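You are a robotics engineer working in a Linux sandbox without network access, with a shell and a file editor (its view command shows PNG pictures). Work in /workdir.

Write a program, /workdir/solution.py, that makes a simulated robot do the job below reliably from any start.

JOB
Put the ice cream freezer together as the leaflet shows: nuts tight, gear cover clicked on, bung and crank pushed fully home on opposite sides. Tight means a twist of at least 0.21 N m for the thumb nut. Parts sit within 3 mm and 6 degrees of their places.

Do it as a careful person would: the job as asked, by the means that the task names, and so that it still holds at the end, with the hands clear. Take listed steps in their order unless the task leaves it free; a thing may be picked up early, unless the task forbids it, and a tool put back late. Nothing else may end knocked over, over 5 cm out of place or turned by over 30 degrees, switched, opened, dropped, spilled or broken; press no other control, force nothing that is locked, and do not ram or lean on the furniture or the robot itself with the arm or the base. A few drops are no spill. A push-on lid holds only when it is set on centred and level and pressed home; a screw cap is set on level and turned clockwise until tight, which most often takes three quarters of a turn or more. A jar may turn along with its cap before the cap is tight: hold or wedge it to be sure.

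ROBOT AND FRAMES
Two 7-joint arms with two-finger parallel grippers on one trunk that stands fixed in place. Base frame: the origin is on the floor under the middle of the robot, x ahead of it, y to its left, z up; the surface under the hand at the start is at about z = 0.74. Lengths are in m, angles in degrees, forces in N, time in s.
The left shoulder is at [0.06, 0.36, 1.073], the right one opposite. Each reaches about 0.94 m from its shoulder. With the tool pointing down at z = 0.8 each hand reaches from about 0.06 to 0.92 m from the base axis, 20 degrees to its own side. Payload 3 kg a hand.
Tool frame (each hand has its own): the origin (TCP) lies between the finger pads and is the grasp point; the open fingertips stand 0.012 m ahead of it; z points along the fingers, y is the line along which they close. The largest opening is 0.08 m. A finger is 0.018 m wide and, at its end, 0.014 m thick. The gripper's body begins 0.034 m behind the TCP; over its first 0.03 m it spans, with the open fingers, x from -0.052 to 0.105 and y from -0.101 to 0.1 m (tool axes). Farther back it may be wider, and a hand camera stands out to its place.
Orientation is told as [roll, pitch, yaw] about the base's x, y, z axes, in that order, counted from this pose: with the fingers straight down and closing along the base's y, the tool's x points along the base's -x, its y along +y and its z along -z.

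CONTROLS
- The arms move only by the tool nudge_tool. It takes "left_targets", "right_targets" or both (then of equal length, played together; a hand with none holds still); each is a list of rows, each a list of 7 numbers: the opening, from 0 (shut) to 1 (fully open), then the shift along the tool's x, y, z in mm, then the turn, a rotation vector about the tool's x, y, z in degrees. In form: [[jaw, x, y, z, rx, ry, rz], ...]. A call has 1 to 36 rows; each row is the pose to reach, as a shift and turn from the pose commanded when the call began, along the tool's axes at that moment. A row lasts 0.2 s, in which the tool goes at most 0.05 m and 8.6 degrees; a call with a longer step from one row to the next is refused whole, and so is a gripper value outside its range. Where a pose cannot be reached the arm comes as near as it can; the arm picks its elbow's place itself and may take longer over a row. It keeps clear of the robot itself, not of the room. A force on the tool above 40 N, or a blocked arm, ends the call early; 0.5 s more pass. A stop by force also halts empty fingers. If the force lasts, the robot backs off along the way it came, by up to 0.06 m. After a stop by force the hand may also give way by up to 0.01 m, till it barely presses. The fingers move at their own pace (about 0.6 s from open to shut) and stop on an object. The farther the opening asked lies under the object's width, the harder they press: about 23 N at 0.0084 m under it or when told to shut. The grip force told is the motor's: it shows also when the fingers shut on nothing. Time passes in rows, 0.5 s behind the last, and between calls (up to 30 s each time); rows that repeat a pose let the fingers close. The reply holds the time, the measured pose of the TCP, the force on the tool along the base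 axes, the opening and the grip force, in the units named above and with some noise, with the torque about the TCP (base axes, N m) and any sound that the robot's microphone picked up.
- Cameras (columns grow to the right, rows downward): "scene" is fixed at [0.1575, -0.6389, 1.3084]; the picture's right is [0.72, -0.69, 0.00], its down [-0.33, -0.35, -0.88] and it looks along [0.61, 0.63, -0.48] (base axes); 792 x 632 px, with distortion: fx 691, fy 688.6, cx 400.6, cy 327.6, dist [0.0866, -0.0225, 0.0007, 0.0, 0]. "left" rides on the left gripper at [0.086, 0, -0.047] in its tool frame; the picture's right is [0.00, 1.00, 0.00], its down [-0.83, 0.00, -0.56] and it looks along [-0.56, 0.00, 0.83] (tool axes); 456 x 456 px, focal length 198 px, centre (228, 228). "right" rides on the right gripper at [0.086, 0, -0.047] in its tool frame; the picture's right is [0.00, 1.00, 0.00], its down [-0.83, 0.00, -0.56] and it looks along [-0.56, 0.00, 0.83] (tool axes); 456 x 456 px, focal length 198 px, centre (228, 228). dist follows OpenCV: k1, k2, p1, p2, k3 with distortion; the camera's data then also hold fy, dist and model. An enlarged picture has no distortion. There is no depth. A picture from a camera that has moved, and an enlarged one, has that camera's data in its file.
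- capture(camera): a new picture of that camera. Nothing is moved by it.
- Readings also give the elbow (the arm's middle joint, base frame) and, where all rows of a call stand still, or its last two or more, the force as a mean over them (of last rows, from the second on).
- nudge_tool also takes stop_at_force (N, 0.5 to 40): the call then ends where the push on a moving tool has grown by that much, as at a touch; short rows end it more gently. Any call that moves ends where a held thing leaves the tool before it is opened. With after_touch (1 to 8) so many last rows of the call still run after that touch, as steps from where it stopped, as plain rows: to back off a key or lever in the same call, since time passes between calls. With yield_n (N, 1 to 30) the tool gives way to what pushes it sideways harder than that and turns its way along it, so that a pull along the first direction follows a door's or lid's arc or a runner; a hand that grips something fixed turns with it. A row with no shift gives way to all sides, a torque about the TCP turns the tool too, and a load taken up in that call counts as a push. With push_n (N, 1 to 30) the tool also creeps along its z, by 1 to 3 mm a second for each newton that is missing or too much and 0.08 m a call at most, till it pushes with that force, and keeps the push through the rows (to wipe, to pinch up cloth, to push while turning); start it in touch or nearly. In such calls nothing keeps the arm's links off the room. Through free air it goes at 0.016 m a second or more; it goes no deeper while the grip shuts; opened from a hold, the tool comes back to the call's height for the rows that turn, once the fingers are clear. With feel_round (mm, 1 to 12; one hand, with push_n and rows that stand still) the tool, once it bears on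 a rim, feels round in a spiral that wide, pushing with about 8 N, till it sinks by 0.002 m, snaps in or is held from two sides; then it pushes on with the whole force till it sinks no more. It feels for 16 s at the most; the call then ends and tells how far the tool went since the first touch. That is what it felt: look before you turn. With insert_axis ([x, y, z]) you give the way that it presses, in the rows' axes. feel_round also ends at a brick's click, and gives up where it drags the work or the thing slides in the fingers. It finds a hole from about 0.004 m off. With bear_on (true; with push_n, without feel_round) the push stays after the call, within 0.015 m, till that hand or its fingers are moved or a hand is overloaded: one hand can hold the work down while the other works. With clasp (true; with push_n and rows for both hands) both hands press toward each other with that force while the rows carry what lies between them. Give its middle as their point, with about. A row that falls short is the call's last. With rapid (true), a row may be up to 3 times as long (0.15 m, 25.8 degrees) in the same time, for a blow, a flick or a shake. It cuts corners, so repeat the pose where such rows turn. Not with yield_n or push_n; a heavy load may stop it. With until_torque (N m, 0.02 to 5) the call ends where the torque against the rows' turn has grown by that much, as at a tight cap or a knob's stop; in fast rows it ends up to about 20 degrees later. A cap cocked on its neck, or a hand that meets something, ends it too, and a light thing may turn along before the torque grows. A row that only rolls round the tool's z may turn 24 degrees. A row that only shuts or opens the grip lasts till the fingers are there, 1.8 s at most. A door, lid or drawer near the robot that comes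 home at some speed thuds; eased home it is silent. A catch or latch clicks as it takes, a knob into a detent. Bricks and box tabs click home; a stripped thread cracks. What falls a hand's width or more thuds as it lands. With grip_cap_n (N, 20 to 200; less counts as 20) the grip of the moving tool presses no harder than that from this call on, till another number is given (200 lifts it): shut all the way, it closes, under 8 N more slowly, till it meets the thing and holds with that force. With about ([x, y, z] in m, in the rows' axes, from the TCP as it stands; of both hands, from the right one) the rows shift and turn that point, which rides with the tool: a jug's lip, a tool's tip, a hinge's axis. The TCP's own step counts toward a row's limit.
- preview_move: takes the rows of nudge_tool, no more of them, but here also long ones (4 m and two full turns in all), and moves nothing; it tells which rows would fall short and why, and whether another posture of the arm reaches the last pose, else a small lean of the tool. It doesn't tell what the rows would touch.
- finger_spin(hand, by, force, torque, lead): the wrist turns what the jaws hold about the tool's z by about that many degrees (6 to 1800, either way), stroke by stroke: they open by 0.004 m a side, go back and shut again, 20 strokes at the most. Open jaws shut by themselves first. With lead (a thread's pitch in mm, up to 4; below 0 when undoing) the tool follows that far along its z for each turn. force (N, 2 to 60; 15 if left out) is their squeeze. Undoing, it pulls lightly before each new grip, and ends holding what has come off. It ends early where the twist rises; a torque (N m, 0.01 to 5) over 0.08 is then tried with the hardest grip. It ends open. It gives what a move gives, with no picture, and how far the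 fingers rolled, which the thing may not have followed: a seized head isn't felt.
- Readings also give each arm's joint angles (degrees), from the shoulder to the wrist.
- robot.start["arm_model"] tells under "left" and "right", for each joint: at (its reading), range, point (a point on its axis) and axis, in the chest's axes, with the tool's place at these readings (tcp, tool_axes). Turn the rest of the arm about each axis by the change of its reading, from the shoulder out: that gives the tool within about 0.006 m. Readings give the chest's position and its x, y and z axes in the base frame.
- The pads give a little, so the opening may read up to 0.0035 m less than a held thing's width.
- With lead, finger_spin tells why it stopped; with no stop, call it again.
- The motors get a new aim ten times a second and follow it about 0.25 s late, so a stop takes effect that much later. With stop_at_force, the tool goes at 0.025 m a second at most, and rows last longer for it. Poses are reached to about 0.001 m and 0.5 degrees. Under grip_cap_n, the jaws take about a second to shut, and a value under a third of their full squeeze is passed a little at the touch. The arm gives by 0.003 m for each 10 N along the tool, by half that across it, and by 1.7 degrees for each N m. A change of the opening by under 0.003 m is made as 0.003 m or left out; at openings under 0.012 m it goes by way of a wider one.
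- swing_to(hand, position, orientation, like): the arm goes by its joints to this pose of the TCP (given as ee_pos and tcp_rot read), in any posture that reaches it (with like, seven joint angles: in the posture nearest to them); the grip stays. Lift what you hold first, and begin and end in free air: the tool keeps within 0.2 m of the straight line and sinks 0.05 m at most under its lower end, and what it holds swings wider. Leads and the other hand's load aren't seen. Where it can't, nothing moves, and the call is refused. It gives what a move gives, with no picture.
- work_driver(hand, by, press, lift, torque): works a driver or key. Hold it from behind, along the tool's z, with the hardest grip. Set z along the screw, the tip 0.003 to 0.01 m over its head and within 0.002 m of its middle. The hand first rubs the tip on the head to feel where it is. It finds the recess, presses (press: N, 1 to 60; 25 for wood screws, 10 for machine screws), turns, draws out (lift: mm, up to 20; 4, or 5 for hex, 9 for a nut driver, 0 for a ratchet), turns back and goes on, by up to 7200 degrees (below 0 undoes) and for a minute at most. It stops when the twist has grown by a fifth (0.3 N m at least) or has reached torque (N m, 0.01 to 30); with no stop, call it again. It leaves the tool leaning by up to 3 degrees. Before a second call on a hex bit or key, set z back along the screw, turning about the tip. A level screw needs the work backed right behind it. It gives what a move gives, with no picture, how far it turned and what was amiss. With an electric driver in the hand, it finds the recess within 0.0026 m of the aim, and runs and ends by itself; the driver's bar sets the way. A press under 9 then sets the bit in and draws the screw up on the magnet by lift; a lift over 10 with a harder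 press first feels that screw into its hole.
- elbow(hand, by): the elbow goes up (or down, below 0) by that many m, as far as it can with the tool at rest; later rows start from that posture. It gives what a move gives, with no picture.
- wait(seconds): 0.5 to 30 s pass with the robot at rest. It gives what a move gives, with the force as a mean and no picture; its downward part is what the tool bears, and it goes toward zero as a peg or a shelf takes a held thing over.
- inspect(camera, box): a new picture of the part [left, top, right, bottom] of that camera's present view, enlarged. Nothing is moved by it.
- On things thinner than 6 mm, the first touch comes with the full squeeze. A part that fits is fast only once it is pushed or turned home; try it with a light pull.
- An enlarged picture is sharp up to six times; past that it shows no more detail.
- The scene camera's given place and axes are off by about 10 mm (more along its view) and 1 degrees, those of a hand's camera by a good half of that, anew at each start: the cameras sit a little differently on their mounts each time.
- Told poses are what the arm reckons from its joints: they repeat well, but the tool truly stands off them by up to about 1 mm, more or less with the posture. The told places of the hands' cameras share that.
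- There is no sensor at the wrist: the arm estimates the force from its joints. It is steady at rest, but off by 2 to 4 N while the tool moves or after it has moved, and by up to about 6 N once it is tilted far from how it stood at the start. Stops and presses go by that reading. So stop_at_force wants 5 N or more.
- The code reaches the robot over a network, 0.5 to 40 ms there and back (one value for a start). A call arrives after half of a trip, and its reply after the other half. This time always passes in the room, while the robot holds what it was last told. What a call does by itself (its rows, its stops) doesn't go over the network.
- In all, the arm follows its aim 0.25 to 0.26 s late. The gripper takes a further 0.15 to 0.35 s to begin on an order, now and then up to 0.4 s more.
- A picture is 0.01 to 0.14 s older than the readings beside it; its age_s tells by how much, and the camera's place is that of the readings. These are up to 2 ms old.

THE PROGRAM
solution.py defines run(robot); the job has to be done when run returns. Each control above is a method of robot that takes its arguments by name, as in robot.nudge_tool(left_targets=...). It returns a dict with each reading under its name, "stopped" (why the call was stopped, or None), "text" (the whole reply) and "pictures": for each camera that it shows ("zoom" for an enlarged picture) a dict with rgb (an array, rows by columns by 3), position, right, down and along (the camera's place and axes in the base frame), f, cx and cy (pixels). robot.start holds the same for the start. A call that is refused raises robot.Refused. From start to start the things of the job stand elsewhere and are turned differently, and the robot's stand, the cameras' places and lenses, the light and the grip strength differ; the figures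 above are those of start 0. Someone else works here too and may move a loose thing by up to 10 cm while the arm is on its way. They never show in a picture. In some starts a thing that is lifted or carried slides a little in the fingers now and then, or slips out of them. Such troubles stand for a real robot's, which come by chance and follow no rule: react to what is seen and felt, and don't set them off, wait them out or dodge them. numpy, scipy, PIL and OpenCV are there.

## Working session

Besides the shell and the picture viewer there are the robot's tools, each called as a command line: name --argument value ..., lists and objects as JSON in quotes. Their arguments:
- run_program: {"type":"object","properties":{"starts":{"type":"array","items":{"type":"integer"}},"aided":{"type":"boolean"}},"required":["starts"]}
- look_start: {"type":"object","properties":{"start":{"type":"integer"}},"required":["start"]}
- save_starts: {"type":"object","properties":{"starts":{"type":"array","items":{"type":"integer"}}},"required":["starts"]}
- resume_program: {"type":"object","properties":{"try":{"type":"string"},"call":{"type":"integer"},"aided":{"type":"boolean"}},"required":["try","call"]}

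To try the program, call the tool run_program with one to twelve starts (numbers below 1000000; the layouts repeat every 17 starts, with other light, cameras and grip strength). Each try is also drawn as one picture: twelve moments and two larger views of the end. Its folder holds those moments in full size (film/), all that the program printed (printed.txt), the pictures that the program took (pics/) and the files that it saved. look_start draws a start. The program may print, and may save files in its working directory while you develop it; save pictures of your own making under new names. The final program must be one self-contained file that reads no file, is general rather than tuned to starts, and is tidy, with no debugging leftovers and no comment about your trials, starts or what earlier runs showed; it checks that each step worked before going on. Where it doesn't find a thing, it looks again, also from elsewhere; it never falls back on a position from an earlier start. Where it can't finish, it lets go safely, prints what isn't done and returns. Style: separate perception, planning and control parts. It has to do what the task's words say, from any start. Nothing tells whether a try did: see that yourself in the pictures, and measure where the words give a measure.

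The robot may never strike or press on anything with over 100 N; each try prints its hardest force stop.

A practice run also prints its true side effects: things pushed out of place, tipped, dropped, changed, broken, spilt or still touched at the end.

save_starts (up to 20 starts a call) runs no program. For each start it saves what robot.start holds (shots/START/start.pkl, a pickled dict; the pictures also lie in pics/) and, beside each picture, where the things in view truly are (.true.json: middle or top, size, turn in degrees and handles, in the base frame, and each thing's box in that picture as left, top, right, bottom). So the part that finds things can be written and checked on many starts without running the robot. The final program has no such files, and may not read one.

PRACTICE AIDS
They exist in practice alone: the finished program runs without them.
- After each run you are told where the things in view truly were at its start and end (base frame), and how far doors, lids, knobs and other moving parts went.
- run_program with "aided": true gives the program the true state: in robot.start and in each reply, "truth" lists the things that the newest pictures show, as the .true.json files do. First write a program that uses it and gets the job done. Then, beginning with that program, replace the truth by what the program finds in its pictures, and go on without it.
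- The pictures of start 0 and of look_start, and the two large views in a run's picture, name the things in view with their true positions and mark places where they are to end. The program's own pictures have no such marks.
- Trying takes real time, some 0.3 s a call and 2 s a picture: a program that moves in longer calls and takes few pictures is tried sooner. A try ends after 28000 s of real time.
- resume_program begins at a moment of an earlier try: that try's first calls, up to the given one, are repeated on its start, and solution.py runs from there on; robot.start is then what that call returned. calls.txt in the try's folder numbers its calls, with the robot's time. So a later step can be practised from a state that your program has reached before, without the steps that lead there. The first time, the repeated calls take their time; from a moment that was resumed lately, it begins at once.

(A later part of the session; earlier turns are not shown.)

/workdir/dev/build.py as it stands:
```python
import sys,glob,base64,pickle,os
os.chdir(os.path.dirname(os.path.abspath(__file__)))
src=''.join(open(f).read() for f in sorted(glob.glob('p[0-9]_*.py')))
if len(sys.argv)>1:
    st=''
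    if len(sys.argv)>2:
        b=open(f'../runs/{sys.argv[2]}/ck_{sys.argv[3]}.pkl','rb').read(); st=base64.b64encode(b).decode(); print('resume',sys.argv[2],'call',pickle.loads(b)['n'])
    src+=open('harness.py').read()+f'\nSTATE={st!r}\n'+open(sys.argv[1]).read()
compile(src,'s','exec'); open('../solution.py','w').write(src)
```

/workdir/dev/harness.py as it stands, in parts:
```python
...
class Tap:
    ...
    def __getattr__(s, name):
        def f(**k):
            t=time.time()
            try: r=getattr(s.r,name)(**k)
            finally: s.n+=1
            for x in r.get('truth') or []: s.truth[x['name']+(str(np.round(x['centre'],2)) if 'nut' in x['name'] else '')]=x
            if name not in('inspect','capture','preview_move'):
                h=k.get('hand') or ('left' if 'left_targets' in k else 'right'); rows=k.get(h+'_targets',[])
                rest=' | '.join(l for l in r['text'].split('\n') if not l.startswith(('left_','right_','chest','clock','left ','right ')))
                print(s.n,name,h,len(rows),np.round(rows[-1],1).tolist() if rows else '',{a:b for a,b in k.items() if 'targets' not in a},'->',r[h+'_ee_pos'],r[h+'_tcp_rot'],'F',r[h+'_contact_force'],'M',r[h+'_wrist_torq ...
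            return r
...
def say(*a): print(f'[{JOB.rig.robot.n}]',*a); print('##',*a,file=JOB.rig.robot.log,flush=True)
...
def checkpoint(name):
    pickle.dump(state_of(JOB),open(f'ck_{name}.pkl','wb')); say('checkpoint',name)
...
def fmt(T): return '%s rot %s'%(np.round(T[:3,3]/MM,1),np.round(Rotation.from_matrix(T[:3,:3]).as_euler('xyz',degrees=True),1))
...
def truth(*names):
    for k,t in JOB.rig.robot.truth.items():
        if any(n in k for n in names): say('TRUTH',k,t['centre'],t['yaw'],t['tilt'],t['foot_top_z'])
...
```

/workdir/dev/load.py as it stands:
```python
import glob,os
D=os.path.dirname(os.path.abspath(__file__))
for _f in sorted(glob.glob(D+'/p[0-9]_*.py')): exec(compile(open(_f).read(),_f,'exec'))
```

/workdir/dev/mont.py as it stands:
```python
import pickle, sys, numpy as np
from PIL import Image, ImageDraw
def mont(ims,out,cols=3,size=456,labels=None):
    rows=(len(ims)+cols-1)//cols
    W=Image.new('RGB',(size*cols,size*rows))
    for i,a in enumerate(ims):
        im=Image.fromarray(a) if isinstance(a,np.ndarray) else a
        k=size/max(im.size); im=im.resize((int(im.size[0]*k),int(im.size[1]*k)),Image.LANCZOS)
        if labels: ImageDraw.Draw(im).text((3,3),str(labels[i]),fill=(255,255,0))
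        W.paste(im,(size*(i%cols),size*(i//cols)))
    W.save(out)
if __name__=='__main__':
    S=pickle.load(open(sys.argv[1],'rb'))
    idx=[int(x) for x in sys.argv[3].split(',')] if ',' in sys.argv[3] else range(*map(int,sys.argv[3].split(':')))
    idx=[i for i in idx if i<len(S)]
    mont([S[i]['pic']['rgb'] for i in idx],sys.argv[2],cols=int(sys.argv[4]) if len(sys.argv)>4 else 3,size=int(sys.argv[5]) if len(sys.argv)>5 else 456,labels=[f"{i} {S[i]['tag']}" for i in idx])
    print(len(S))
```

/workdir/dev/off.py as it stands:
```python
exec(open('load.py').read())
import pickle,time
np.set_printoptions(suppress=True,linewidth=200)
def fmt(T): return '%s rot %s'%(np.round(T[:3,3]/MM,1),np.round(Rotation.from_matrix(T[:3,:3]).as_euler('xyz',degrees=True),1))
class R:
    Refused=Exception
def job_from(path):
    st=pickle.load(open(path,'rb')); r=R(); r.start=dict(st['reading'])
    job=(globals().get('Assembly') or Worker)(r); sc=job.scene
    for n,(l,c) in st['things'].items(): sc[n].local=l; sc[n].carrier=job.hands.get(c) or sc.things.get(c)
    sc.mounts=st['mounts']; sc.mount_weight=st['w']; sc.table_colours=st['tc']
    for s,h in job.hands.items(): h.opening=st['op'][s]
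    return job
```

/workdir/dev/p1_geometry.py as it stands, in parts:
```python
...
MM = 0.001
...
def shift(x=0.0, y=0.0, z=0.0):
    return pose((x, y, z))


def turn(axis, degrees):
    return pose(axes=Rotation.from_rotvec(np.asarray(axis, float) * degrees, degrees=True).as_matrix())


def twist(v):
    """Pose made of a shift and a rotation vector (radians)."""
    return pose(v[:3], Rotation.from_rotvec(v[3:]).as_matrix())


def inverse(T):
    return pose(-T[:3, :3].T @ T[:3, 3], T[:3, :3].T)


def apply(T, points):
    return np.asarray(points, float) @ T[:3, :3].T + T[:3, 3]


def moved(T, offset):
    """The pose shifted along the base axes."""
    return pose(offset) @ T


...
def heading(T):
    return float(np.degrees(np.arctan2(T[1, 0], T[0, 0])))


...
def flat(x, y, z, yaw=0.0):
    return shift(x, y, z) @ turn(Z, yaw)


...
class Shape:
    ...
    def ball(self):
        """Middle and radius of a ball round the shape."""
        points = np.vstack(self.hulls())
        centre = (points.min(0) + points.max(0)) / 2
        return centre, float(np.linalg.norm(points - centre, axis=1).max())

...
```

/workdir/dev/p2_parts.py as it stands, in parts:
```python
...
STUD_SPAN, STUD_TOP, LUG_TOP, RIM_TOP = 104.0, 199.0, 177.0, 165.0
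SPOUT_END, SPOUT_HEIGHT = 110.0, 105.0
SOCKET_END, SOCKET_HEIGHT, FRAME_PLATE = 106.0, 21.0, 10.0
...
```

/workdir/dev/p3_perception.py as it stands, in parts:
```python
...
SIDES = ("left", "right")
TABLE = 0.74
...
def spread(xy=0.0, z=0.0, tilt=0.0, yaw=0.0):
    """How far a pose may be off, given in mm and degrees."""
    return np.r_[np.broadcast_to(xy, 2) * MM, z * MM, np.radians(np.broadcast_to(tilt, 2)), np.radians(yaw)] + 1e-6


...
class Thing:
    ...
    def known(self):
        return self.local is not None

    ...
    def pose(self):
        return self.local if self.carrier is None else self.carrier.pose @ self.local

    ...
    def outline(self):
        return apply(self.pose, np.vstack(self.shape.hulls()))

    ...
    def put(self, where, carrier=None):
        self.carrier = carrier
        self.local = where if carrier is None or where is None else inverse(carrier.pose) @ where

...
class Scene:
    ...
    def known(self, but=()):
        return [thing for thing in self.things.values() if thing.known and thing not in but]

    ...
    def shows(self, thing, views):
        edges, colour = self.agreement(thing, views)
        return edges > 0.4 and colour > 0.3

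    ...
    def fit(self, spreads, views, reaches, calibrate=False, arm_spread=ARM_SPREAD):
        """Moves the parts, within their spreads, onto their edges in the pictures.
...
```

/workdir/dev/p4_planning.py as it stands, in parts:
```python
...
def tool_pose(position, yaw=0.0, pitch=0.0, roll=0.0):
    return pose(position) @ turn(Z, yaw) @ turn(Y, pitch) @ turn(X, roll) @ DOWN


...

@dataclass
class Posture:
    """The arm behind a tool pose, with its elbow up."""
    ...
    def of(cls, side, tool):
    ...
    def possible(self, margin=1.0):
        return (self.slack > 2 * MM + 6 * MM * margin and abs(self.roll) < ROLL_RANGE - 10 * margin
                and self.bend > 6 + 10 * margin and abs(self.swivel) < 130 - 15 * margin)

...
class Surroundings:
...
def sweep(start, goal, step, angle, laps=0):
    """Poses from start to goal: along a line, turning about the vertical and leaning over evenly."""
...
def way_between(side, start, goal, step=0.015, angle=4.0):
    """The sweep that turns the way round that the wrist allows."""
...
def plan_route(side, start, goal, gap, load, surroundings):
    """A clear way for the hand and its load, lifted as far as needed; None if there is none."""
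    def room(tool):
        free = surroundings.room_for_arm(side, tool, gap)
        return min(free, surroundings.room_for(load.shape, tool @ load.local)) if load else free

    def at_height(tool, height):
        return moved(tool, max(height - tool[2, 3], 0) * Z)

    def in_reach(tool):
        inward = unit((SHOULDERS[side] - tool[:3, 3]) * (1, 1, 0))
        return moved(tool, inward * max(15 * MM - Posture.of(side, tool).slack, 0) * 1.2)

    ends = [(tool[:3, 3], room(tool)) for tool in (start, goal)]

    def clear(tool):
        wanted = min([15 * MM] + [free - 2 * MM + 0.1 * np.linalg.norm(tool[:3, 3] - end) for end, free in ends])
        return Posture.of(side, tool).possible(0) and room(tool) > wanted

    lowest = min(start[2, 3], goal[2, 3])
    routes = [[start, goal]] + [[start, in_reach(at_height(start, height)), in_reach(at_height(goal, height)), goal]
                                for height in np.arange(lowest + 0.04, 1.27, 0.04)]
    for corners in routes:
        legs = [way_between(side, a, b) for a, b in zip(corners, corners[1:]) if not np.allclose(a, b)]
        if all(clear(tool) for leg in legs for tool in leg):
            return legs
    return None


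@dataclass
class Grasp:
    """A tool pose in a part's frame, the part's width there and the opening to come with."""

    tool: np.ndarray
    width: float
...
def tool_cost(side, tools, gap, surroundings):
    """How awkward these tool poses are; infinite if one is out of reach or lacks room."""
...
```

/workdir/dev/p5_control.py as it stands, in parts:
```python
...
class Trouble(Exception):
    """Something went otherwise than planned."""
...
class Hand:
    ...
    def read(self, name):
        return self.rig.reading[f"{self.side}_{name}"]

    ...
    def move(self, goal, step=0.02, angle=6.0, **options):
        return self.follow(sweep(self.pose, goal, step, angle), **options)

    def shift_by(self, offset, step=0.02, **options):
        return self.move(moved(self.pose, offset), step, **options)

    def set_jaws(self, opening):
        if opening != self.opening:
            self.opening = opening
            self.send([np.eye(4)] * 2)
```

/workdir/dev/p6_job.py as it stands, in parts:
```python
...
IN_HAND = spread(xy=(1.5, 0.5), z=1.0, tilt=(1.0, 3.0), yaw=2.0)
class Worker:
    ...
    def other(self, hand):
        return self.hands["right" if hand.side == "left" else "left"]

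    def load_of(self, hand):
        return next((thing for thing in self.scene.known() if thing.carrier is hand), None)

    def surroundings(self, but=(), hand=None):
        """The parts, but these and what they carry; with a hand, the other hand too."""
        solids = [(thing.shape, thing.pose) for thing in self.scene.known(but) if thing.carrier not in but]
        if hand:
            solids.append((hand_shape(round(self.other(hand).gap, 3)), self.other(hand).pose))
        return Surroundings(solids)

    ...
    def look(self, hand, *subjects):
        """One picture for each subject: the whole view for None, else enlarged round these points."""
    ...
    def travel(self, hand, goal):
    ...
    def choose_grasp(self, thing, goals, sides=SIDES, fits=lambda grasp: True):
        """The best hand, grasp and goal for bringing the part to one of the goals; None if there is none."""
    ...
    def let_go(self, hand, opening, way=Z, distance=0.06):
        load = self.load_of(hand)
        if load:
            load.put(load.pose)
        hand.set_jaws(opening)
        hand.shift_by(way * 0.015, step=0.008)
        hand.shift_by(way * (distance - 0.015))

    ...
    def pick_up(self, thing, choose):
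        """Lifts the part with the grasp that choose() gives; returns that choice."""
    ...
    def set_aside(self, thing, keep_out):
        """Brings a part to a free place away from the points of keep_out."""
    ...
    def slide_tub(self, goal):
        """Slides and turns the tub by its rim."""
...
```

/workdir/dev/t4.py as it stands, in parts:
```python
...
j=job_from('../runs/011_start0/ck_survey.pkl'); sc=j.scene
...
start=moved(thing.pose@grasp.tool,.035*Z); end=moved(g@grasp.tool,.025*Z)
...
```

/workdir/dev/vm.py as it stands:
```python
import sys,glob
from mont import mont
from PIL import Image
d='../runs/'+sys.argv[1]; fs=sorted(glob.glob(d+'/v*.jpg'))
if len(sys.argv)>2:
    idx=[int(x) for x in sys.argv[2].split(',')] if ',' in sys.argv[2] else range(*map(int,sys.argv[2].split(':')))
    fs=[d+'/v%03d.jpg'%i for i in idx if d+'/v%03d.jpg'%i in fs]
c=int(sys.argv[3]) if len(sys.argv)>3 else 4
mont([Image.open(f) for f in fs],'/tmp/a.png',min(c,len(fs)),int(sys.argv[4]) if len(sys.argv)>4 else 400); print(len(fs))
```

```bash
cd /workdir/dev; python3 - <<'E'
s=open('p4_planning.py').read()
old=s[s.index("    ends = [(tool[:3, 3], room(tool))"):s.index("@dataclass\nclass Grasp")]
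new='''    ends = [(tool[:3, 3], room(tool)) for tool in (start, goal)]
    lowest = min(start[2, 3], goal[2, 3])
    routes = [[start, goal]] + [[start, in_reach(at_height(start, height)), in_reach(at_height(goal, height)), goal]
                                for height in np.arange(lowest + 0.04, 1.27, 0.04)]
    best, best_margin = None, 0.0
    for corners in routes:
        legs = [way_between(side, a, b) for a, b in zip(corners, corners[1:]) if not np.allclose(a, b)]
        margin = 1.0
        for tool in itertools.chain(*legs):
            wanted = min([15 * MM] + [0.7 * free + 0.05 * np.linalg.norm(tool[:3, 3] - end) for end, free in ends])
            margin = min(margin, (room(tool) + MM) / (wanted + MM)) if Posture.of(side, tool).possible(0) else 0
            if margin <= max(best_margin, 0.3):
                break
        else:
            best, best_margin = legs, margin
            if margin == 1.0:
                break
    return best


'''
s=s.replace(old,new); open('p4_planning.py','w').write(s)
E
cat > p7_assembly.py <<'E'


# ----------------------------------------------------------------------------
# The job, step by step as the leaflet shows it
# ----------------------------------------------------------------------------

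WORK_SPOT = (0.675, 0.06)
BUNG_YAW, BUILD_YAW = -65.0, -135.0
PLACES = {
    "bung": shift(-SPOUT_END * MM, 0, (SPOUT_HEIGHT - 10) * MM),
    "can": shift(z=14 * MM),
    "dasher": shift(z=17 * MM),
    "lid": shift(z=150 * MM),
    "frame": shift(z=LUG_TOP * MM),
    "first nut": shift(0, STUD_SPAN * MM, (LUG_TOP + FRAME_PLATE) * MM),
    "second nut": shift(0, -STUD_SPAN * MM, (LUG_TOP + FRAME_PLATE) * MM),
    "gear": shift(z=(LUG_TOP + FRAME_PLATE) * MM),
    "cover": shift(z=194 * MM),
    "crank": shift(SOCKET_END * MM, 0, (LUG_TOP + SOCKET_HEIGHT) * MM),
}
STANDING = spread(xy=3, z=1, tilt=0.3, yaw=2)


class Assembly(Worker):
    """Puts the freezer together."""

    def place_of(self, thing, yaw=0.0):
        return self.scene["tub"].pose @ PLACES[thing.name] @ turn(Z, yaw)

    def work_area(self, *more):
        """Points that cover the tub's way to the work spot and the room that the hands need there."""
        tub = self.scene["tub"]
        way = sweep(tub.pose, flat(*WORK_SPOT, TABLE, tub.yaw), 0.02, 20)
        circle = np.array([turn(Z, angle)[:2, 0] for angle in range(0, 360, 6)])
        return np.vstack([where[:2, 3] + radius * circle for where in way for radius in (0.03, 0.08, 0.13)] + list(more))

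    def bring_tub(self, yaw):
        tub, area = self.scene["tub"], self.work_area()
        for thing in self.scene.known(but=[tub]):
            lying = thing.carrier is None and thing.name != "block"
            if lying and cKDTree(area).query(thing.outline[:, :2])[0].min() < 0.008 and thing.shape.ball()[1] < 0.03:
                self.set_aside(thing, area)
        self.slide_tub(flat(*WORK_SPOT, TABLE, yaw))

    def fetch(self, thing, yaws, sides=SIDES, fits=lambda grasp: True):
        """Picks the part up so that it can be put in its place; gives the hand, the grasp and the part's turn there."""
        def choose():
            for _ in range(2):
                if choice := self.choose_grasp(thing, [self.place_of(thing, yaw) for yaw in yaws], sides, fits):
                    return choice
                self.set_aside(thing, self.work_area())
            raise Trouble(f"no grasp serves for the {thing.name}")

        hand, grasp, goal = self.pick_up(thing, choose)
        return hand, grasp, heading(inverse(self.place_of(thing)) @ goal)

    def sight(self, hand, target=None, *subjects):
        """Measures the hand's load and the tub, or a part in it, in the same pictures."""
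        scene, load = self.scene, self.load_of(hand)
        target = target or scene["tub"]
        views = self.look(hand, *(subjects or [target.outline] + ([load.outline] if load else [])))
        spreads = {target: STANDING, load: IN_HAND} if load else {target: STANDING}
        scene.fit(spreads, views, (3, 2, 1, 0.6), arm_spread=1e-6)
        for thing in spreads:
            if not scene.shows(thing, views):
                raise Trouble(f"the {thing.name} is not where it should be")
        return views
E
cat > x.py <<'E'
def experiment(j):
    sc=j.scene; tub=sc['tub']
    j.bring_tub(BUNG_YAW); say('tub',fmt(tub.pose)); truth('tub','nut'); checkpoint('tub')
E
python3 build.py x.py 011_start0 survey
```

```text
resume 011_start0 call 21
```

resume_program --try "011_start0" --call 21 --aided true

```text
start 0: the program ran to its end; ended at 76 s after 37 calls; force stops 0; side effects: none; picture: runs/012_start0/film.png
truly, at the start (base frame, m): wooden freezer tub middle [0.77, 0.102, 0.839], turned -94.0 degrees; cream can middle [0.816, 0.296, 0.81], turned -102.0 degrees; dasher middle [0.861, 0.423, 0.841], turned -85.0 degrees; can lid middle [0.674, 0.299, 0.754], turned -87.0 degrees; gear frame middle [0.75, -0.122, 0.755], turned -95.0 degrees; drive gear middle [0.661, 0.439, 0.751], turned -73.0 degrees; freezer crank middle [0.599, -0.276, 0.752], turned -83.0 degrees; wooden bung middle [0.583, 0.291, 0.75], turned -81.0 degrees; gear cover middle [0.788, -0.272, 0.761], turned 33.0 degrees; thumb nut middle [0.577, 0.187, 0.747], turned 31.0 degrees; thumb nut middle [0.595, 0.122, 0.747], turned -29.0 degrees
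truly, at the end (base frame, m): wooden freezer tub middle [0.681, 0.062, 0.84], turned -63.0 degrees; cream can middle [0.816, 0.296, 0.81], turned -102.0 degrees; dasher middle [0.861, 0.423, 0.841], turned -85.0 degrees; can lid middle [0.674, 0.299, 0.754], turned -87.0 degrees; gear frame middle [0.75, -0.122, 0.755], turned -95.0 degrees; drive gear middle [0.661, 0.439, 0.751], turned -73.0 degrees; freezer crank middle [0.599, -0.276, 0.752], turned -83.0 degrees; wooden bung middle [0.583, 0.291, 0.75], turned -81.0 degrees; gear cover middle [0.788, -0.272, 0.761], turned 33.0 degrees; thumb nut middle [0.577, 0.187, 0.747], turned 31.0 degrees; thumb nut middle [0.61, 0.23, 0.747], turned -89.0 degrees; dasher block middle [0.861, 0.423, 0.751], turned -85.0 degrees
[58] tub [679.4  64.8 740. ] rot [  0.   -0.  -63.2]
[58] TRUTH wooden freezer tub [0.681, 0.062, 0.84] -63.0 0 [0.74, 0.939]
[58] TRUTH thumb nut[0.58 0.19 0.75] [0.577, 0.187, 0.747] 31.0 0 [0.74, 0.755]
[58] TRUTH thumb nut[0.6  0.12 0.75] [0.595, 0.123, 0.748] -29.0 1 [0.74, 0.755]
[58] TRUTH thumb nut[0.6  0.12 0.76] [0.596, 0.122, 0.757] -29.0 1 [0.749, 0.765]
[58] TRUTH thumb nut[0.6  0.12 0.78] [0.596, 0.122, 0.782] -29.0 1 [0.775, 0.79]
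[58] TRUTH thumb nut[0.61 0.23 0.77] [0.609, 0.23, 0.773] -89.0 0 [0.765, 0.781]
[58] TRUTH thumb nut[0.61 0.23 0.75] [0.61, 0.23, 0.747] -89.0 0 [0.74, 0.755]
[58] checkpoint tub
[58] real s 49
```

```bash
cd /workdir/dev; cat >> p7_assembly.py <<'E'

    def tool_at(self, hand, where):
        """The tool pose that brings the hand's load there."""
        return where @ inverse(self.load_of(hand).local)

    def best_tool(self, hand, tools, gap, but=()):
        around = self.surroundings(but, hand)
        costs = [tool_cost(hand.side, [tool], gap, around) for tool in tools]
        if not np.isfinite(min(costs)):
            raise Trouble(f"the {hand.side} hand has no room at the tub")
        return tools[int(np.argmin(costs))]

    def hold_pad(self, hand):
        """Steadies the tub by its rest pad."""
        tub = self.scene["tub"]
        holds = [tub.pose @ tool_pose((0.105, 0, (LUG_TOP + 1) * MM), yaw) for yaw in (180, 0)]
        hold = inverse(tub.pose) @ self.best_tool(hand, holds, 0.046)
        hand.opening = 0.046
        self.travel(hand, moved(tub.pose @ hold, 0.04 * Z))
        self.sight(hand)
        hand.move(tub.pose @ hold, stop_at_force=10)
        hand.set_jaws(0.0)
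        if abs(hand.gap - 0.027) > 4 * MM:
            raise Trouble("the tub's rest pad was missed")

    def poke(self, hand, point, way, travel, force):
        """Presses on the point with the shut fingertips, along the way."""
        hand.set_jaws(0.0)
        corners = apply(pose(axes=hand.pose[:3, :3]), np.array([(9, 0, 12), (-9, 0, 12)]) * MM)
        tip = max(corners, key=lambda corner: corner @ way)
        touching = pose(point - tip, hand.pose[:3, :3])
        hand.move(moved(touching, -6 * MM * way), step=0.01)
        stopped = hand.move(moved(touching, (travel + 0.014) * way), step=max(1.2 * MM, (travel + 0.022) / 36), stop_at_force=force)
        hand.move(moved(touching, -0.015 * way), step=0.01)
        return bool(stopped)

    def fit_bung(self):
        tub, bung = self.scene["tub"], self.scene["bung"]
        self.bring_tub(BUNG_YAW)
        hand, grasp, _ = self.fetch(bung, [0], ["left"], lambda grasp: grasp.cost < 2)
        helper = self.other(hand)

        def short_by(distance):
            return self.tool_at(hand, self.place_of(bung) @ shift(-distance))

        self.travel(hand, short_by(0.035))
        self.hold_pad(helper)
        checkpoint('held')
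        for distance in (0.035, 0.023):
            hand.move(short_by(distance), step=0.006)
            self.sight(hand, None, tub.outline, apply(self.place_of(bung), np.array([(-0.045, 0, 0.01), (0.03, 0, 0.01)])))
            say(fmt(tub.pose), fmt(bung.local))
        hand.move(short_by(-0.003), step=1.5 * MM, stop_at_force=14)
        say('in', fmt(inverse(self.place_of(bung)) @ bung.pose)); truth('tub', 'bung')
        way = tub.pose[:3, 0]
        self.let_go(hand, grasp.opening, -way, 0.03)
        bung.put(bung.pose, tub)
        short = -(inverse(self.place_of(bung)) @ bung.pose)[0, 3]
        self.poke(hand, apply(bung.pose, (-0.018, 0, 0.01)), way, short, 30)
        bung.put(self.place_of(bung), tub)
        hand.opening = grasp.opening
        hand.shift_by(0.02 * Z)
        self.let_go(helper, 0.046)
        views = self.look(hand, tub.outline, bung.outline)
        self.scene.fit({tub: STANDING}, views, (3, 2, 1), arm_spread=1e-6)
        self.scene.fit({bung: spread(xy=3, z=0.3, tilt=2, yaw=1)}, views, (3, 2, 1), arm_spread=1e-6)
        self.scene.shows(bung, views)
        say('home', fmt(inverse(self.place_of(bung)) @ bung.pose)); truth('tub', 'bung')
E
cat > x.py <<'E'
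def experiment(j):
    sc=j.scene; tub=sc['tub']
    j.fit_bung(); checkpoint('bung')
E
python3 build.py x.py 012_start0 tub
```

```text
resume 012_start0 call 58
```

resume_program --try "012_start0" --call 58 --aided true

```text
start 0: the program ran to its end; ended at 118 s after 34 calls; force stops 0; side effects: none; picture: runs/013_start0/film.png
truly, at the start (base frame, m): wooden freezer tub middle [0.77, 0.102, 0.839], turned -94.0 degrees; cream can middle [0.816, 0.296, 0.81], turned -102.0 degrees; dasher middle [0.861, 0.423, 0.841], turned -85.0 degrees; can lid middle [0.674, 0.299, 0.754], turned -87.0 degrees; gear frame middle [0.75, -0.122, 0.755], turned -95.0 degrees; drive gear middle [0.661, 0.439, 0.751], turned -73.0 degrees; freezer crank middle [0.599, -0.276, 0.752], turned -83.0 degrees; wooden bung middle [0.583, 0.291, 0.75], turned -81.0 degrees; gear cover middle [0.788, -0.272, 0.761], turned 33.0 degrees; thumb nut middle [0.577, 0.187, 0.747], turned 31.0 degrees; thumb nut middle [0.595, 0.122, 0.747], turned -29.0 degrees
truly, at the end (base frame, m): wooden freezer tub middle [0.682, 0.059, 0.84], turned -63.0 degrees; cream can middle [0.816, 0.296, 0.81], turned -102.0 degrees; dasher middle [0.861, 0.423, 0.841], turned -85.0 degrees; can lid middle [0.674, 0.299, 0.754], turned -87.0 degrees; gear frame middle [0.75, -0.122, 0.755], turned -95.0 degrees; drive gear middle [0.661, 0.439, 0.751], turned -73.0 degrees; freezer crank middle [0.599, -0.276, 0.752], turned -83.0 degrees; wooden bung middle [0.632, 0.16, 0.845], turned -63.0 degrees; gear cover middle [0.788, -0.272, 0.761], turned 33.0 degrees; thumb nut middle [0.577, 0.187, 0.747], turned 31.0 degrees; thumb nut middle [0.61, 0.23, 0.747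], turned -89.0 degrees; dasher block middle [0.861, 0.423, 0.751], turned -85.0 degrees; ice cream freezer leaflet middle [1.099, -0.153, 0.873], turned -91.0 degrees
[72] checkpoint held
[75] [680.9  65.  740.7] rot [  0.3  -0.2 -62.9] [-0.3 -0.3 21. ] rot [-179.7  -42.     0.1]
[78] [680.2  64.9 740.2] rot [  0.1  -0.  -63. ] [-0.5 -0.3 21.3] rot [179.9 -41.4   0.3]
[79] in [-0.6  1.1 -0.5] rot [-0.   0.2  0.4]
[79] TRUTH wooden freezer tub [0.682, 0.059, 0.84] -64.0 0 [0.74, 0.939]
[79] TRUTH wooden bung [0.631, 0.163, 0.845] -63.0 1 [0.834, 0.855]
[92] home [0.8 0.3 0.1] rot [-0.   0.9 -0.4]
[92] TRUTH wooden freezer tub [0.682, 0.059, 0.84] -63.0 0 [0.74, 0.939]
[92] TRUTH wooden bung [0.632, 0.16, 0.845] -63.0 0 [0.835, 0.855]
[92] checkpoint bung
[92] real s 72
```

```bash
cd /workdir/dev; cat > lg.sh <<'E'
#!/bin/bash
# lg.sh RUN from to : compact log
awk -v a=${2:-0} -v b=${3:-99999} '{ if ($1 ~ /^[0-9]+$/) n=$1; if (n>=a && n<=b) print }' ../runs/$1/log.txt | sed -e 's/nudge_tool //; s/, / /g; s/  */ /g; s/ [0-9.]*s$//; s/{} //' | cut -c1-${4:-260}
E
chmod +x lg.sh; ./lg.sh 013_start0 66; python3 vm.py 013_start0 1:30 5 320
```

```text
66 left 3 [0.0 16.1 -0.1 -19.1 0.0 0.0 0.0] -> [0.5815 0.3047 0.7909] [-0.3 40.1 99.2] F [-1.2 -1.0 -1.5] M [-0.27 -0.23 0.07] gap 0.0194
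# agree bung [0.95 0.95] held [-0.3 -0. 20.6] rot [-179.8 -42.6 0.1] v2
68 left 5 [0.0 115.7 -10.3 19.7 11.1 2.4 -13.4] -> [0.6087 0.2064 0.8504] [0.3 42.1 116.9] F [-0.4 -0.5 -0.8] M [-0.31 -0.16 -0.1] gap 0.0194
69 right 20 [0.6 -489.2 296.7 118.0 4.1 -3.8 -91.5] -> [0.7264 -0.0279 0.9604] [-0.1 -0.3 116.7] F [-2.4 -2.0 0.6] M [0.2 -0.33 0.08] gap 0.0459
# agree tub [0.76 0.84] [681.4 64.3 740.8] rot [ 0.2 -0.1 -63.5] v3
71 right 3 [0.6 2.4 -0.1 41.5 0.1 0.4 0.2] {'stop_at_force': 10} -> [0.7274 -0.0298 0.9181] [-0.3 0.1 116.6] F [-3.5 -2.2 1.5] M [0.28 -0.46 0.13] gap 0.0459
72 right 2 [0.0 0.0 0.0 0.0 0.0 0.0 0.0] -> [0.7275 -0.0298 0.9182] [-0.2 0.1 116.6] F [-6.3 -1.0 1.4] M [0.26 -0.54 0.11] gap 0.0281
## checkpoint held
73 left 1 [0.0 0.8 -1.5 0.1 -0.3 0.4 0.6] -> [0.61 0.2065 0.8503] [0.1 42.7 116.8] F [-1.8 -1.5 1.0] M [-0.01 -0.34 0.08] gap 0.0194
# agree tub [0.84 0.95] [680.9 65. 740.7] rot [ 0.3 -0.2 -62.9] v4
# agree bung [0.92 0.97] held [-0.3 -0.3 21. ] rot [-179.7 -42. 0.1] v6
## [680.9 65. 740.7] rot [ 0.3 -0.2 -62.9] [-0.3 -0.3 21. ] rot [-179.7 -42. 0.1]
76 left 2 [0.0 8.7 1.9 7.0 0.2 -0.6 -0.3] -> [0.6134 0.1957 0.8521] [0.4 42.2 116.8] F [-1.6 0.6 0.3] M [-0.36 -0.15 0.16] gap 0.0194
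# agree tub [0.8 0.95] [680.2 64.9 740.2] rot [ 0.1 -0. -63. ] v8
# agree bung [0.93 0.97] held [-0.5 -0.3 21.3] rot [179.9 -41.4 0.3] v10
## [680.2 64.9 740.2] rot [ 0.1 -0. -63. ] [-0.5 -0.3 21.3] rot [179.9 -41.4 0.3]
79 left 18 [0.0 18.9 0.3 18.0 0.7 -0.8 -0.4] {'stop_at_force': 14} -> [0.6241 0.1759 0.851] [0.0 41.2 117.7] F [-6.0 8.2 0.1] M [-0.27 -0.06 0.01] gap 0.0194
## in [-0.6 1.1 -0.5] rot [-0. 0.2 0.4]
## TRUTH wooden freezer tub [0.682 0.059 0.84] -64.0 0 [0.74 0.939]
## TRUTH wooden bung [0.631 0.163 0.845] -63.0 1 [0.834 0.855]
80 left 2 [0.5 0.0 0.0 0.0 0.0 0.0 0.0] -> [0.625 0.1721 0.8507] [-0.2 41.4 117.2] F [-1.4 0.2 1.0] M [-0.12 -0.02 0.0] gap 0.0405
81 left 2 [0.5 -11.3 -0.1 -9.9 0.0 0.0 0.0] -> [0.6181 0.1848 0.8506] [-0.2 41.4 117.2] F [0.2 -1.7 -0.5] M [-0.02 -0.28 0.04] gap 0.0405
82 left 1 [0.5 -11.3 -0.1 -9.9 0.0 0.0 0.0] -> [0.6116 0.1987 0.8506] [-0.3 41.4 117.2] F [0.2 -1.8 0.7] M [0.07 -0.1 0.13] gap 0.0405
83 left 2 [0.0 0.0 0.0 0.0 0.0 0.0 0.0] -> [0.6117 0.1987 0.8506] [-0.2 41.4 117.2] F [0.1 -2.0 0.6] M [0.09 -0.11 0.14] gap 0.0
84 left 1 [0.0 -1.1 -0.9 2.7 0.0 0.0 0.0] -> [0.6125 0.1978 0.8477] [-0.3 41.4 117.2] F [0.3 -0.9 1.7] M [-0.12 0.05 -0.03] gap 0.0
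85 left 18 [0.0 15.4 -0.4 13.4 -0.1 -0.0 -0.0] {'stop_at_force': 30} -> [0.6213 0.1872 0.8476] [-0.3 41.0 117.5] F [-8.0 12.1 0.1] M [-0.23 0.04 0.0] gap 0.0
86 left 3 [0.0 -17.0 2.2 -15.0 -0.3 0.4 0.2] -> [0.6102 0.1993 0.8483] [0.1 42.0 117.3] F [0.2 -2.0 -0.4] M [-0.31 -0.11 -0.04] gap 0.0
87 left 2 [0.5 13.4 0.0 -14.9 0.0 0.0 0.0] -> [0.6096 0.2 0.8681] [0.1 42.0 117.3] F [-0.9 -1.1 -1.1] M [-0.2 -0.08 0.03] gap 0.04
88 right 2 [0.6 0.0 0.0 0.0 0.0 0.0 0.0] -> [0.7285 -0.032 0.9179] [-0.1 0.2 116.4] F [-3.0 -1.5 0.6] M [0.1 -0.32 0.02] gap 0.0459
89 right 2 [0.6 0.1 -0.0 -15.0 0.0 0.0 0.0] -> [0.7276 -0.0304 0.9332] [-0.1 0.2 116.4] F [-1.4 -1.3 0.1] M [0.11 -0.22 -0.03] gap 0.0459
90 right 3 [0.6 0.2 -0.1 -45.0 0.0 0.0 0.0] -> [0.7275 -0.0306 0.9783] [-0.1 0.2 116.4] F [-2.1 0.2 0.4] M [-0.09 -0.34 0.05] gap 0.0459
# agree bung [0.82 0.95] [632.1 161.6 834.6] rot [ 0.2 0.6 -64. ] v12
## home [0.8 0.3 0.1] rot [-0. 0.9 -0.4]
## TRUTH wooden freezer tub [0.682 0.059 0.84] -63.0 0 [0.74 0.939]
## TRUTH wooden bung [0.632 0.16 0.845] -63.0 0 [0.835 0.855]
## checkpoint bung
## real s 72
13
```

View /tmp/a.png

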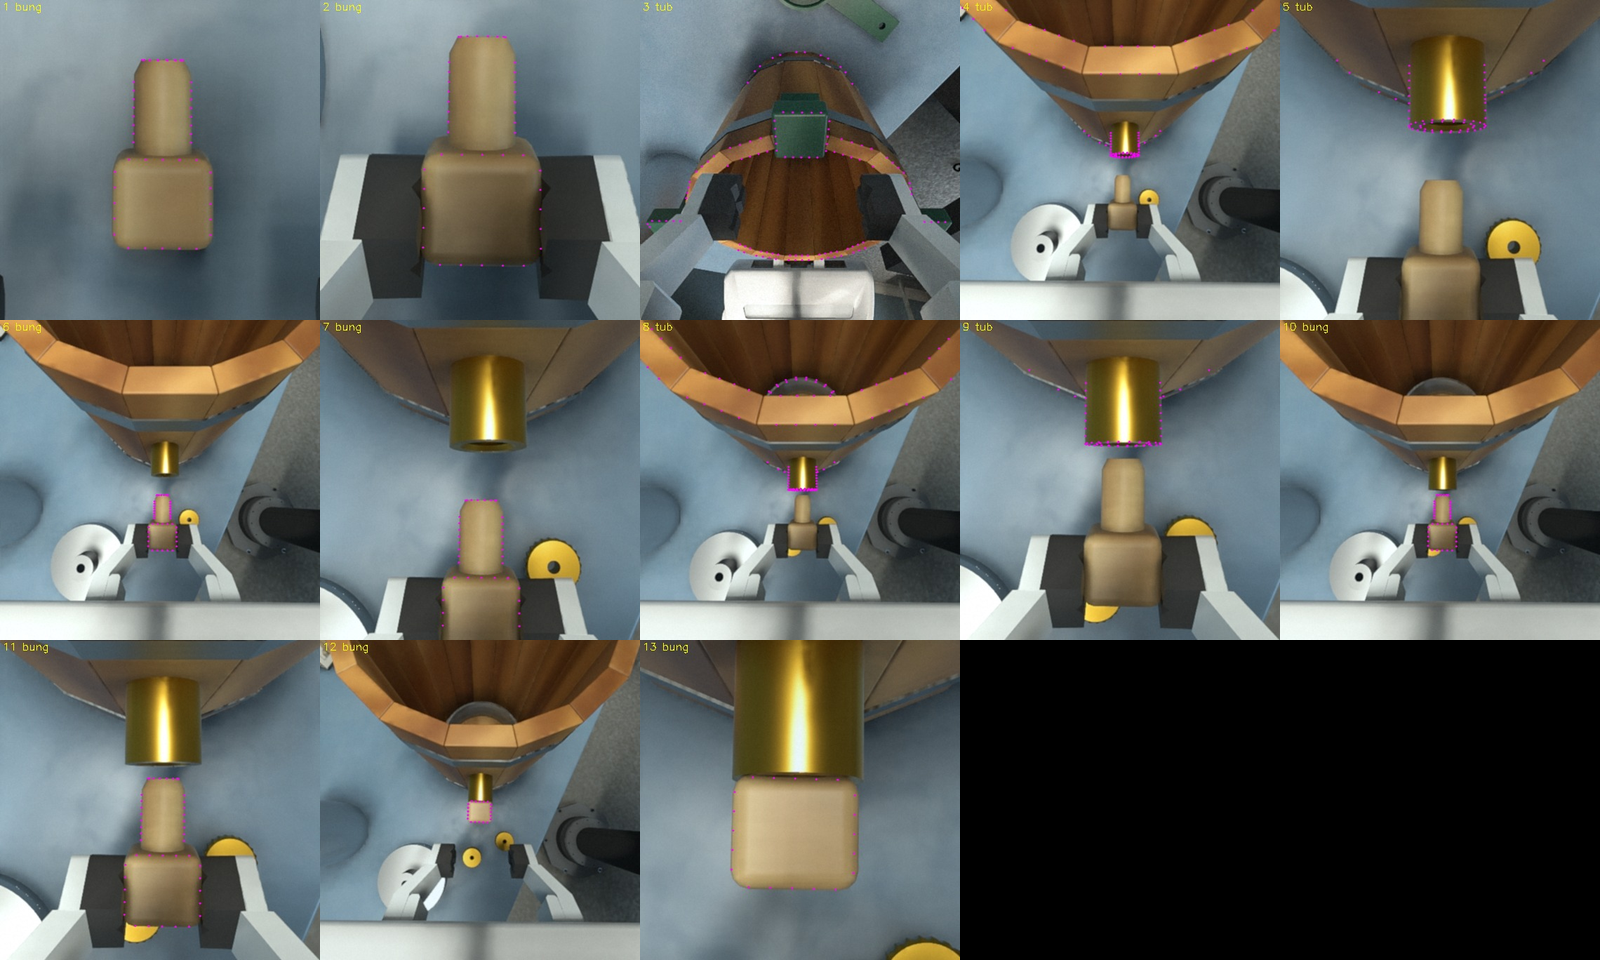

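```bash
cd /workdir/dev; python3 - <<'E'
s=open('p7_assembly.py').read()
s=s.replace("hand.move(moved(touching, (travel + 0.014) * way), step=max(1.2 * MM, (travel + 0.022) / 36), stop_at_force=force)","hand.move(moved(touching, (travel + 0.036) * way), step=(travel + 0.044) / 36, stop_at_force=force)")
s+='''
    def height_of(self, thing):
        """How far the part is above its place."""
        return (inverse(self.place_of(thing)) @ thing.pose)[2, 3]

    def line_up(self, hand, yaw, height, target=None, *subjects):
        load = self.load_of(hand)
        self.travel(hand, self.tool_at(hand, moved(self.place_of(load, yaw), height * Z)))
        self.sight(hand, target, *subjects)
        hand.move(self.tool_at(hand, moved(self.place_of(load, yaw), height * Z)), step=0.006)

    def lower(self, hand, yaw, height, force=8, step=0.004):
        """Lowers the load to this height over its place; tells whether it met something."""
        load = self.load_of(hand)
        stopped = hand.move(self.tool_at(hand, moved(self.place_of(load, yaw), height * Z)), step=step, stop_at_force=force)
        say('lower', load.name, height, fmt(inverse(self.place_of(load, yaw)) @ load.pose), stopped, hand.force)
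        return bool(stopped)

    def leave(self, hand, grasp, distance=0.06):
        load = self.load_of(hand)
        self.let_go(hand, grasp.width + 0.014, distance=distance)
        load.put(load.pose, self.scene["tub"])

    def review(self, hand, thing, freedom):
        """Measures how a part sits in the tub."""
        tub = self.scene["tub"]
        views = self.look(hand, tub.outline, thing.outline)
        self.scene.fit({tub: STANDING}, views, (3, 2, 1), arm_spread=1e-6)
        self.scene.fit({thing: freedom}, views, (4, 3, 2, 1, 0.6), arm_spread=1e-6)
        say('review', thing.name, self.scene.shows(thing, views), fmt(thing.local), 'tub', fmt(tub.pose))
        truth('tub', thing.name.split()[-1])

    def fit_can(self):
        can = self.scene["can"]
        self.bring_tub(BUILD_YAW)
        checkpoint('turned')
        hand, grasp, yaw = self.fetch(can, range(0, 360, 15))
        self.line_up(hand, yaw, 0.17)
        self.lower(hand, yaw, 0.025, 12, 0.008)
        self.lower(hand, yaw, -0.004, 10, 0.002)
        self.leave(hand, grasp, 0.08)
        self.review(hand, can, spread(xy=2, z=3, tilt=1))

    def fit_dasher(self):
        dasher = self.scene["dasher"]
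        hand, grasp, yaw = self.fetch(dasher, (0, 180))
        self.line_up(hand, yaw, 0.16, self.scene["can"])
        self.lower(hand, yaw, 0.025, 8, 0.008)
        self.lower(hand, yaw, -0.005, 8, 0.002)
        self.leave(hand, grasp)
        self.review(hand, dasher, spread(xy=1, z=3, tilt=2, yaw=3))
'''
open('p7_assembly.py','w').write(s)
s=open('harness.py').read()
s=s.replace("r['stopped'] or '',rest,","r['stopped'] or '',rest,(lambda o:('OTHER',r[o+'_ee_pos'],r[o+'_contact_force']) if np.linalg.norm(r[o+'_contact_force'])>5 else '')('left' if h=='right' else 'right'),")
s=s.replace("s.truth[x['name']+(str(np.round(x['centre'],2)) if 'nut' in x['name'] else '')]=x","s.truth[x['name']+(str(sum('nut' in y['name'] and y['centre'][1]>x['centre'][1] for y in r['truth'])) if 'nut' in x['name'] else '')]=x")
open('harness.py','w').write(s)
E
cat > x.py <<'E'
def experiment(j):
    sc=j.scene; tub=sc['tub']; sc['bung'].put(j.place_of(sc['bung']),tub)
    j.fit_can(); checkpoint('can'); j.fit_dasher(); checkpoint('dasher')
E
python3 build.py x.py 013_start0 bung
```

```text
resume 013_start0 call 92
```

resume_program --try "013_start0" --call 92 --aided true

```text
start 0: the program ran to its end; ended at 128 s after 2 calls; force stops 0; side effects: none; picture: runs/014_start0/film.png
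truly, at the start (base frame, m): wooden freezer tub middle [0.77, 0.102, 0.839], turned -94.0 degrees; cream can middle [0.816, 0.296, 0.81], turned -102.0 degrees; dasher middle [0.861, 0.423, 0.841], turned -85.0 degrees; can lid middle [0.674, 0.299, 0.754], turned -87.0 degrees; gear frame middle [0.75, -0.122, 0.755], turned -95.0 degrees; drive gear middle [0.661, 0.439, 0.751], turned -73.0 degrees; freezer crank middle [0.599, -0.276, 0.752], turned -83.0 degrees; wooden bung middle [0.583, 0.291, 0.75], turned -81.0 degrees; gear cover middle [0.788, -0.272, 0.761], turned 33.0 degrees; thumb nut middle [0.577, 0.187, 0.747], turned 31.0 degrees; thumb nut middle [0.595, 0.122, 0.747], turned -29.0 degrees
truly, at the end (base frame, m): wooden freezer tub middle [0.682, 0.059, 0.84], turned -63.0 degrees; cream can middle [0.816, 0.296, 0.81], turned -102.0 degrees; dasher middle [0.861, 0.423, 0.841], turned -85.0 degrees; can lid middle [0.674, 0.299, 0.754], turned -87.0 degrees; gear frame middle [0.75, -0.122, 0.755], turned -95.0 degrees; drive gear middle [0.661, 0.439, 0.751], turned -73.0 degrees; freezer crank middle [0.599, -0.276, 0.752], turned -83.0 degrees; wooden bung middle [0.632, 0.16, 0.845], turned -63.0 degrees; gear cover middle [0.788, -0.272, 0.761], turned 33.0 degrees; thumb nut middle [0.577, 0.187, 0.747], turned 31.0 degrees; thumb nut middle [0.61, 0.23, 0.747], turned -89.0 degrees; dasher block middle [0.861, 0.423, 0.751], turned -85.0 degrees
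Traceback (most recent call last):
  File "solution.py", line 1769, in run
    try: experiment(JOB)
         ~~~~~~~~~~^^^^^
  File "solution.py", line 1777, in experiment
    j.fit_can(); checkpoint('can'); j.fit_dasher(); checkpoint('dasher')
    ~~~~~~~~~^^
  File "solution.py", line 1686, in fit_can
    self.bring_tub(BUILD_YAW)
    ~~~~~~~~~~~~~~^^^^^^^^^^^
  File "solution.py", line 1559, in bring_tub
    self.slide_tub(flat(*WORK_SPOT, TABLE, yaw))
    ~~~~~~~~~~~~~~^^^^^^^^^^^^^^^^^^^^^^^^^^^^^^
  File "solution.py", line 1507, in slide_tub
    if not self.grip(hand, tub, grasp):
           ~~~~~~~~~^^^^^^^^^^^^^^^^^^
  File "solution.py", line 1411, in grip
    self.travel(hand, moved(thing.pose @ grasp.tool, HOVER * Z))
    ~~~~~~~~~~~^^^^^^^^^^^^^^^^^^^^^^^^^^^^^^^^^^^^^^^^^^^^^^^^^
  File "solution.py", line 1334, in travel
    if hand.follow([tool for leg in legs for tool in leg[:-1:2] + leg[-1:]]):
       ~~~~~~~~~~~^^^^^^^^^^^^^^^^^^^^^^^^^^^^^^^^^^^^^^^^^^^^^^^^^^^^^^^^^^
  File "solution.py", line 1267, in follow
    raise Trouble(f"the {self.side} arm fell short")
<run_path>.Trouble: the left arm fell short

[94] real s 8
```

```bash
cd /workdir/dev; ./lg.sh 014_start0 0 999 600; cat > t4.py <<'E'
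exec(open('off.py').read())
j=job_from('../runs/013_start0/ck_bung.pkl'); sc=j.scene
print(j.rig.reading['left_joint angles'], vars(Posture.of('left',j.hands['left'].pose)))
print([(a['at'],a['range']) for a in pickle.load(open('../shots/0/start.pkl','rb'))['arm_model']['left']['joints']])
E
python3 t4.py
```

```text
93 right 20 [0.6 284.3 483.9 -141.6 -4.2 3.8 91.3] -> [0.421 -0.5002 1.1194] [-0.1 4.9 25.4] F [-1.4 -0.8 0.3] M [0.04 -0.36 0.03] gap 0.0459
94 left 25 [0.5 95.5 -21.7 -32.0 76.1 -6.6 -141.8] -> [0.6233 0.1898 0.9527] [0.3 35.5 167.0] F [0.2 0.3 0.9] M [0.06 0.16 -0.05] gap 0.044
## real s 8
[9.7, 19.8, 3.7, 128.7, 87.1, 29.7, 51.6] {'elbow': array([0.24044885, 0.31751559, 1.34188817]), 'wrist': array([0.50749183, 0.25464368, 1.06077074]), 'flange': array([0.54649357, 0.32324792, 1.02183074]), 'slack': np.float64(0.2595103947967059), 'swivel': np.float64(86.79329886489616), 'bend': np.float64(30.688969851735866), 'roll': np.float64(93.71161881352145)}Traceback (most recent call last):
  File "/workdir/dev/t4.py", line 4, in <module>
    print([(a['at'],a['range']) for a in pickle.load(open('../shots/0/start.pkl','rb'))['arm_model']['left']['joints']])
                                         ~~~~~~~~~~~~~~~~~~~~~~~~~~~~~~~~~~~~~~~~~~~~~~~~~~~~~~~~~~~~~~~~~~~^^^^^^^^^^
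KeyError: 'joints'
```

```bash
cd /workdir/dev; cat > t4.py <<'E'
exec(open('off.py').read())
j=job_from('../runs/013_start0/ck_bung.pkl'); sc=j.scene
m=pickle.load(open('../shots/0/start.pkl','rb'))['arm_model']['left']
print({k:(v if k in('at','range') else '') for k,v in m.items()} if isinstance(m,dict) else m)
h=j.hands['left']; S=h.pose
G=S@twist(np.r_[np.array([95.5,-21.7,-32])*MM,np.radians([76.1,-6.6,-141.8])]); print(fmt(S),fmt(G))
for T in way_between('left',S,G)[::3]:
    p=Posture.of('left',T); print(fmt(T),np.round([p.slack,p.swivel,p.bend,p.roll],2))
E
python3 t4.py; tail -3 ../runs/014_start0/calls.txt | cut -c1-600
```

```text
{'at': [4.16, -14.9, 5.14, 133.73, 1.49, 61.11, 8.38], 'range': [[-164.0, 164.0], [-99.0, 99.0], [-164.0, 164.0], [6.0, 174.0], [-164.0, 164.0], [-33.0, 179.0], [-209.0, 119.0]], 'point': '', 'axis': '', 'slides': '', 'tcp': '', 'tool_axes': ''}
[609.7 200.  868. ] rot [179.9 -42.  -62.7] [651.8 165.9 955.7] rot [-179.9  -14.4   97.7]
[610.7 199.2 870.1] rot [179.9 -41.3 -58.8] [ 0.26 89.11 27.55 94.08]
[613.8 196.7 876.6] rot [179.9 -39.3 -47.1] [ 0.25 91.39 18.09 91.18]
[616.9 194.2 883. ] rot [179.9 -37.3 -35.3] [ 0.21 66.66 11.07 71.79]
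[620.  191.7 889.4] rot [180.  -35.3 -23.6] [ 0.18 21.87 10.09 51.63]
[623.  189.2 895.8] rot [180.  -33.3 -11.9] [ 0.17 -9.2  13.34 35.78]
[626.1 186.7 902.2] rot [180.  -31.2  -0.1] [  0.2  -26.67  13.38  -5.76]
[629.2 184.2 908.6] rot [180.  -29.2  11.6] [  0.25 -52.06  15.28 -44.01]
[632.3 181.7 915. ] rot [-180.   -27.2   23.4] [  0.25 -48.7   23.26 -48.63]
[635.4 179.2 921.4] rot [-180.   -25.2   35.1] [  0.24 -41.73  31.39 -45.15]
[638.4 176.7 927.9] rot [-180.   -23.2   46.8] [  0.22 -35.37  39.   -39.79]
[641.5 174.2 934.3] rot [-180.   -21.1   58.6] [  0.2  -29.7   45.88 -33.53]
[644.6 171.7 940.7] rot [-179.9  -19.1   70.3] [  0.18 -24.59  51.87 -26.62]
[647.7 169.2 947.1] rot [-179.9  -17.1   82.1] [  0.17 -19.91  56.84 -19.12]
[650.7 166.7 953.5] rot [-179.9  -15.1   93.8] [  0.15 -15.61  60.71 -11.07]
92 117.7 s inspect
93 123.4 s nudge_tool
94 128.0 s nudge_tool
```

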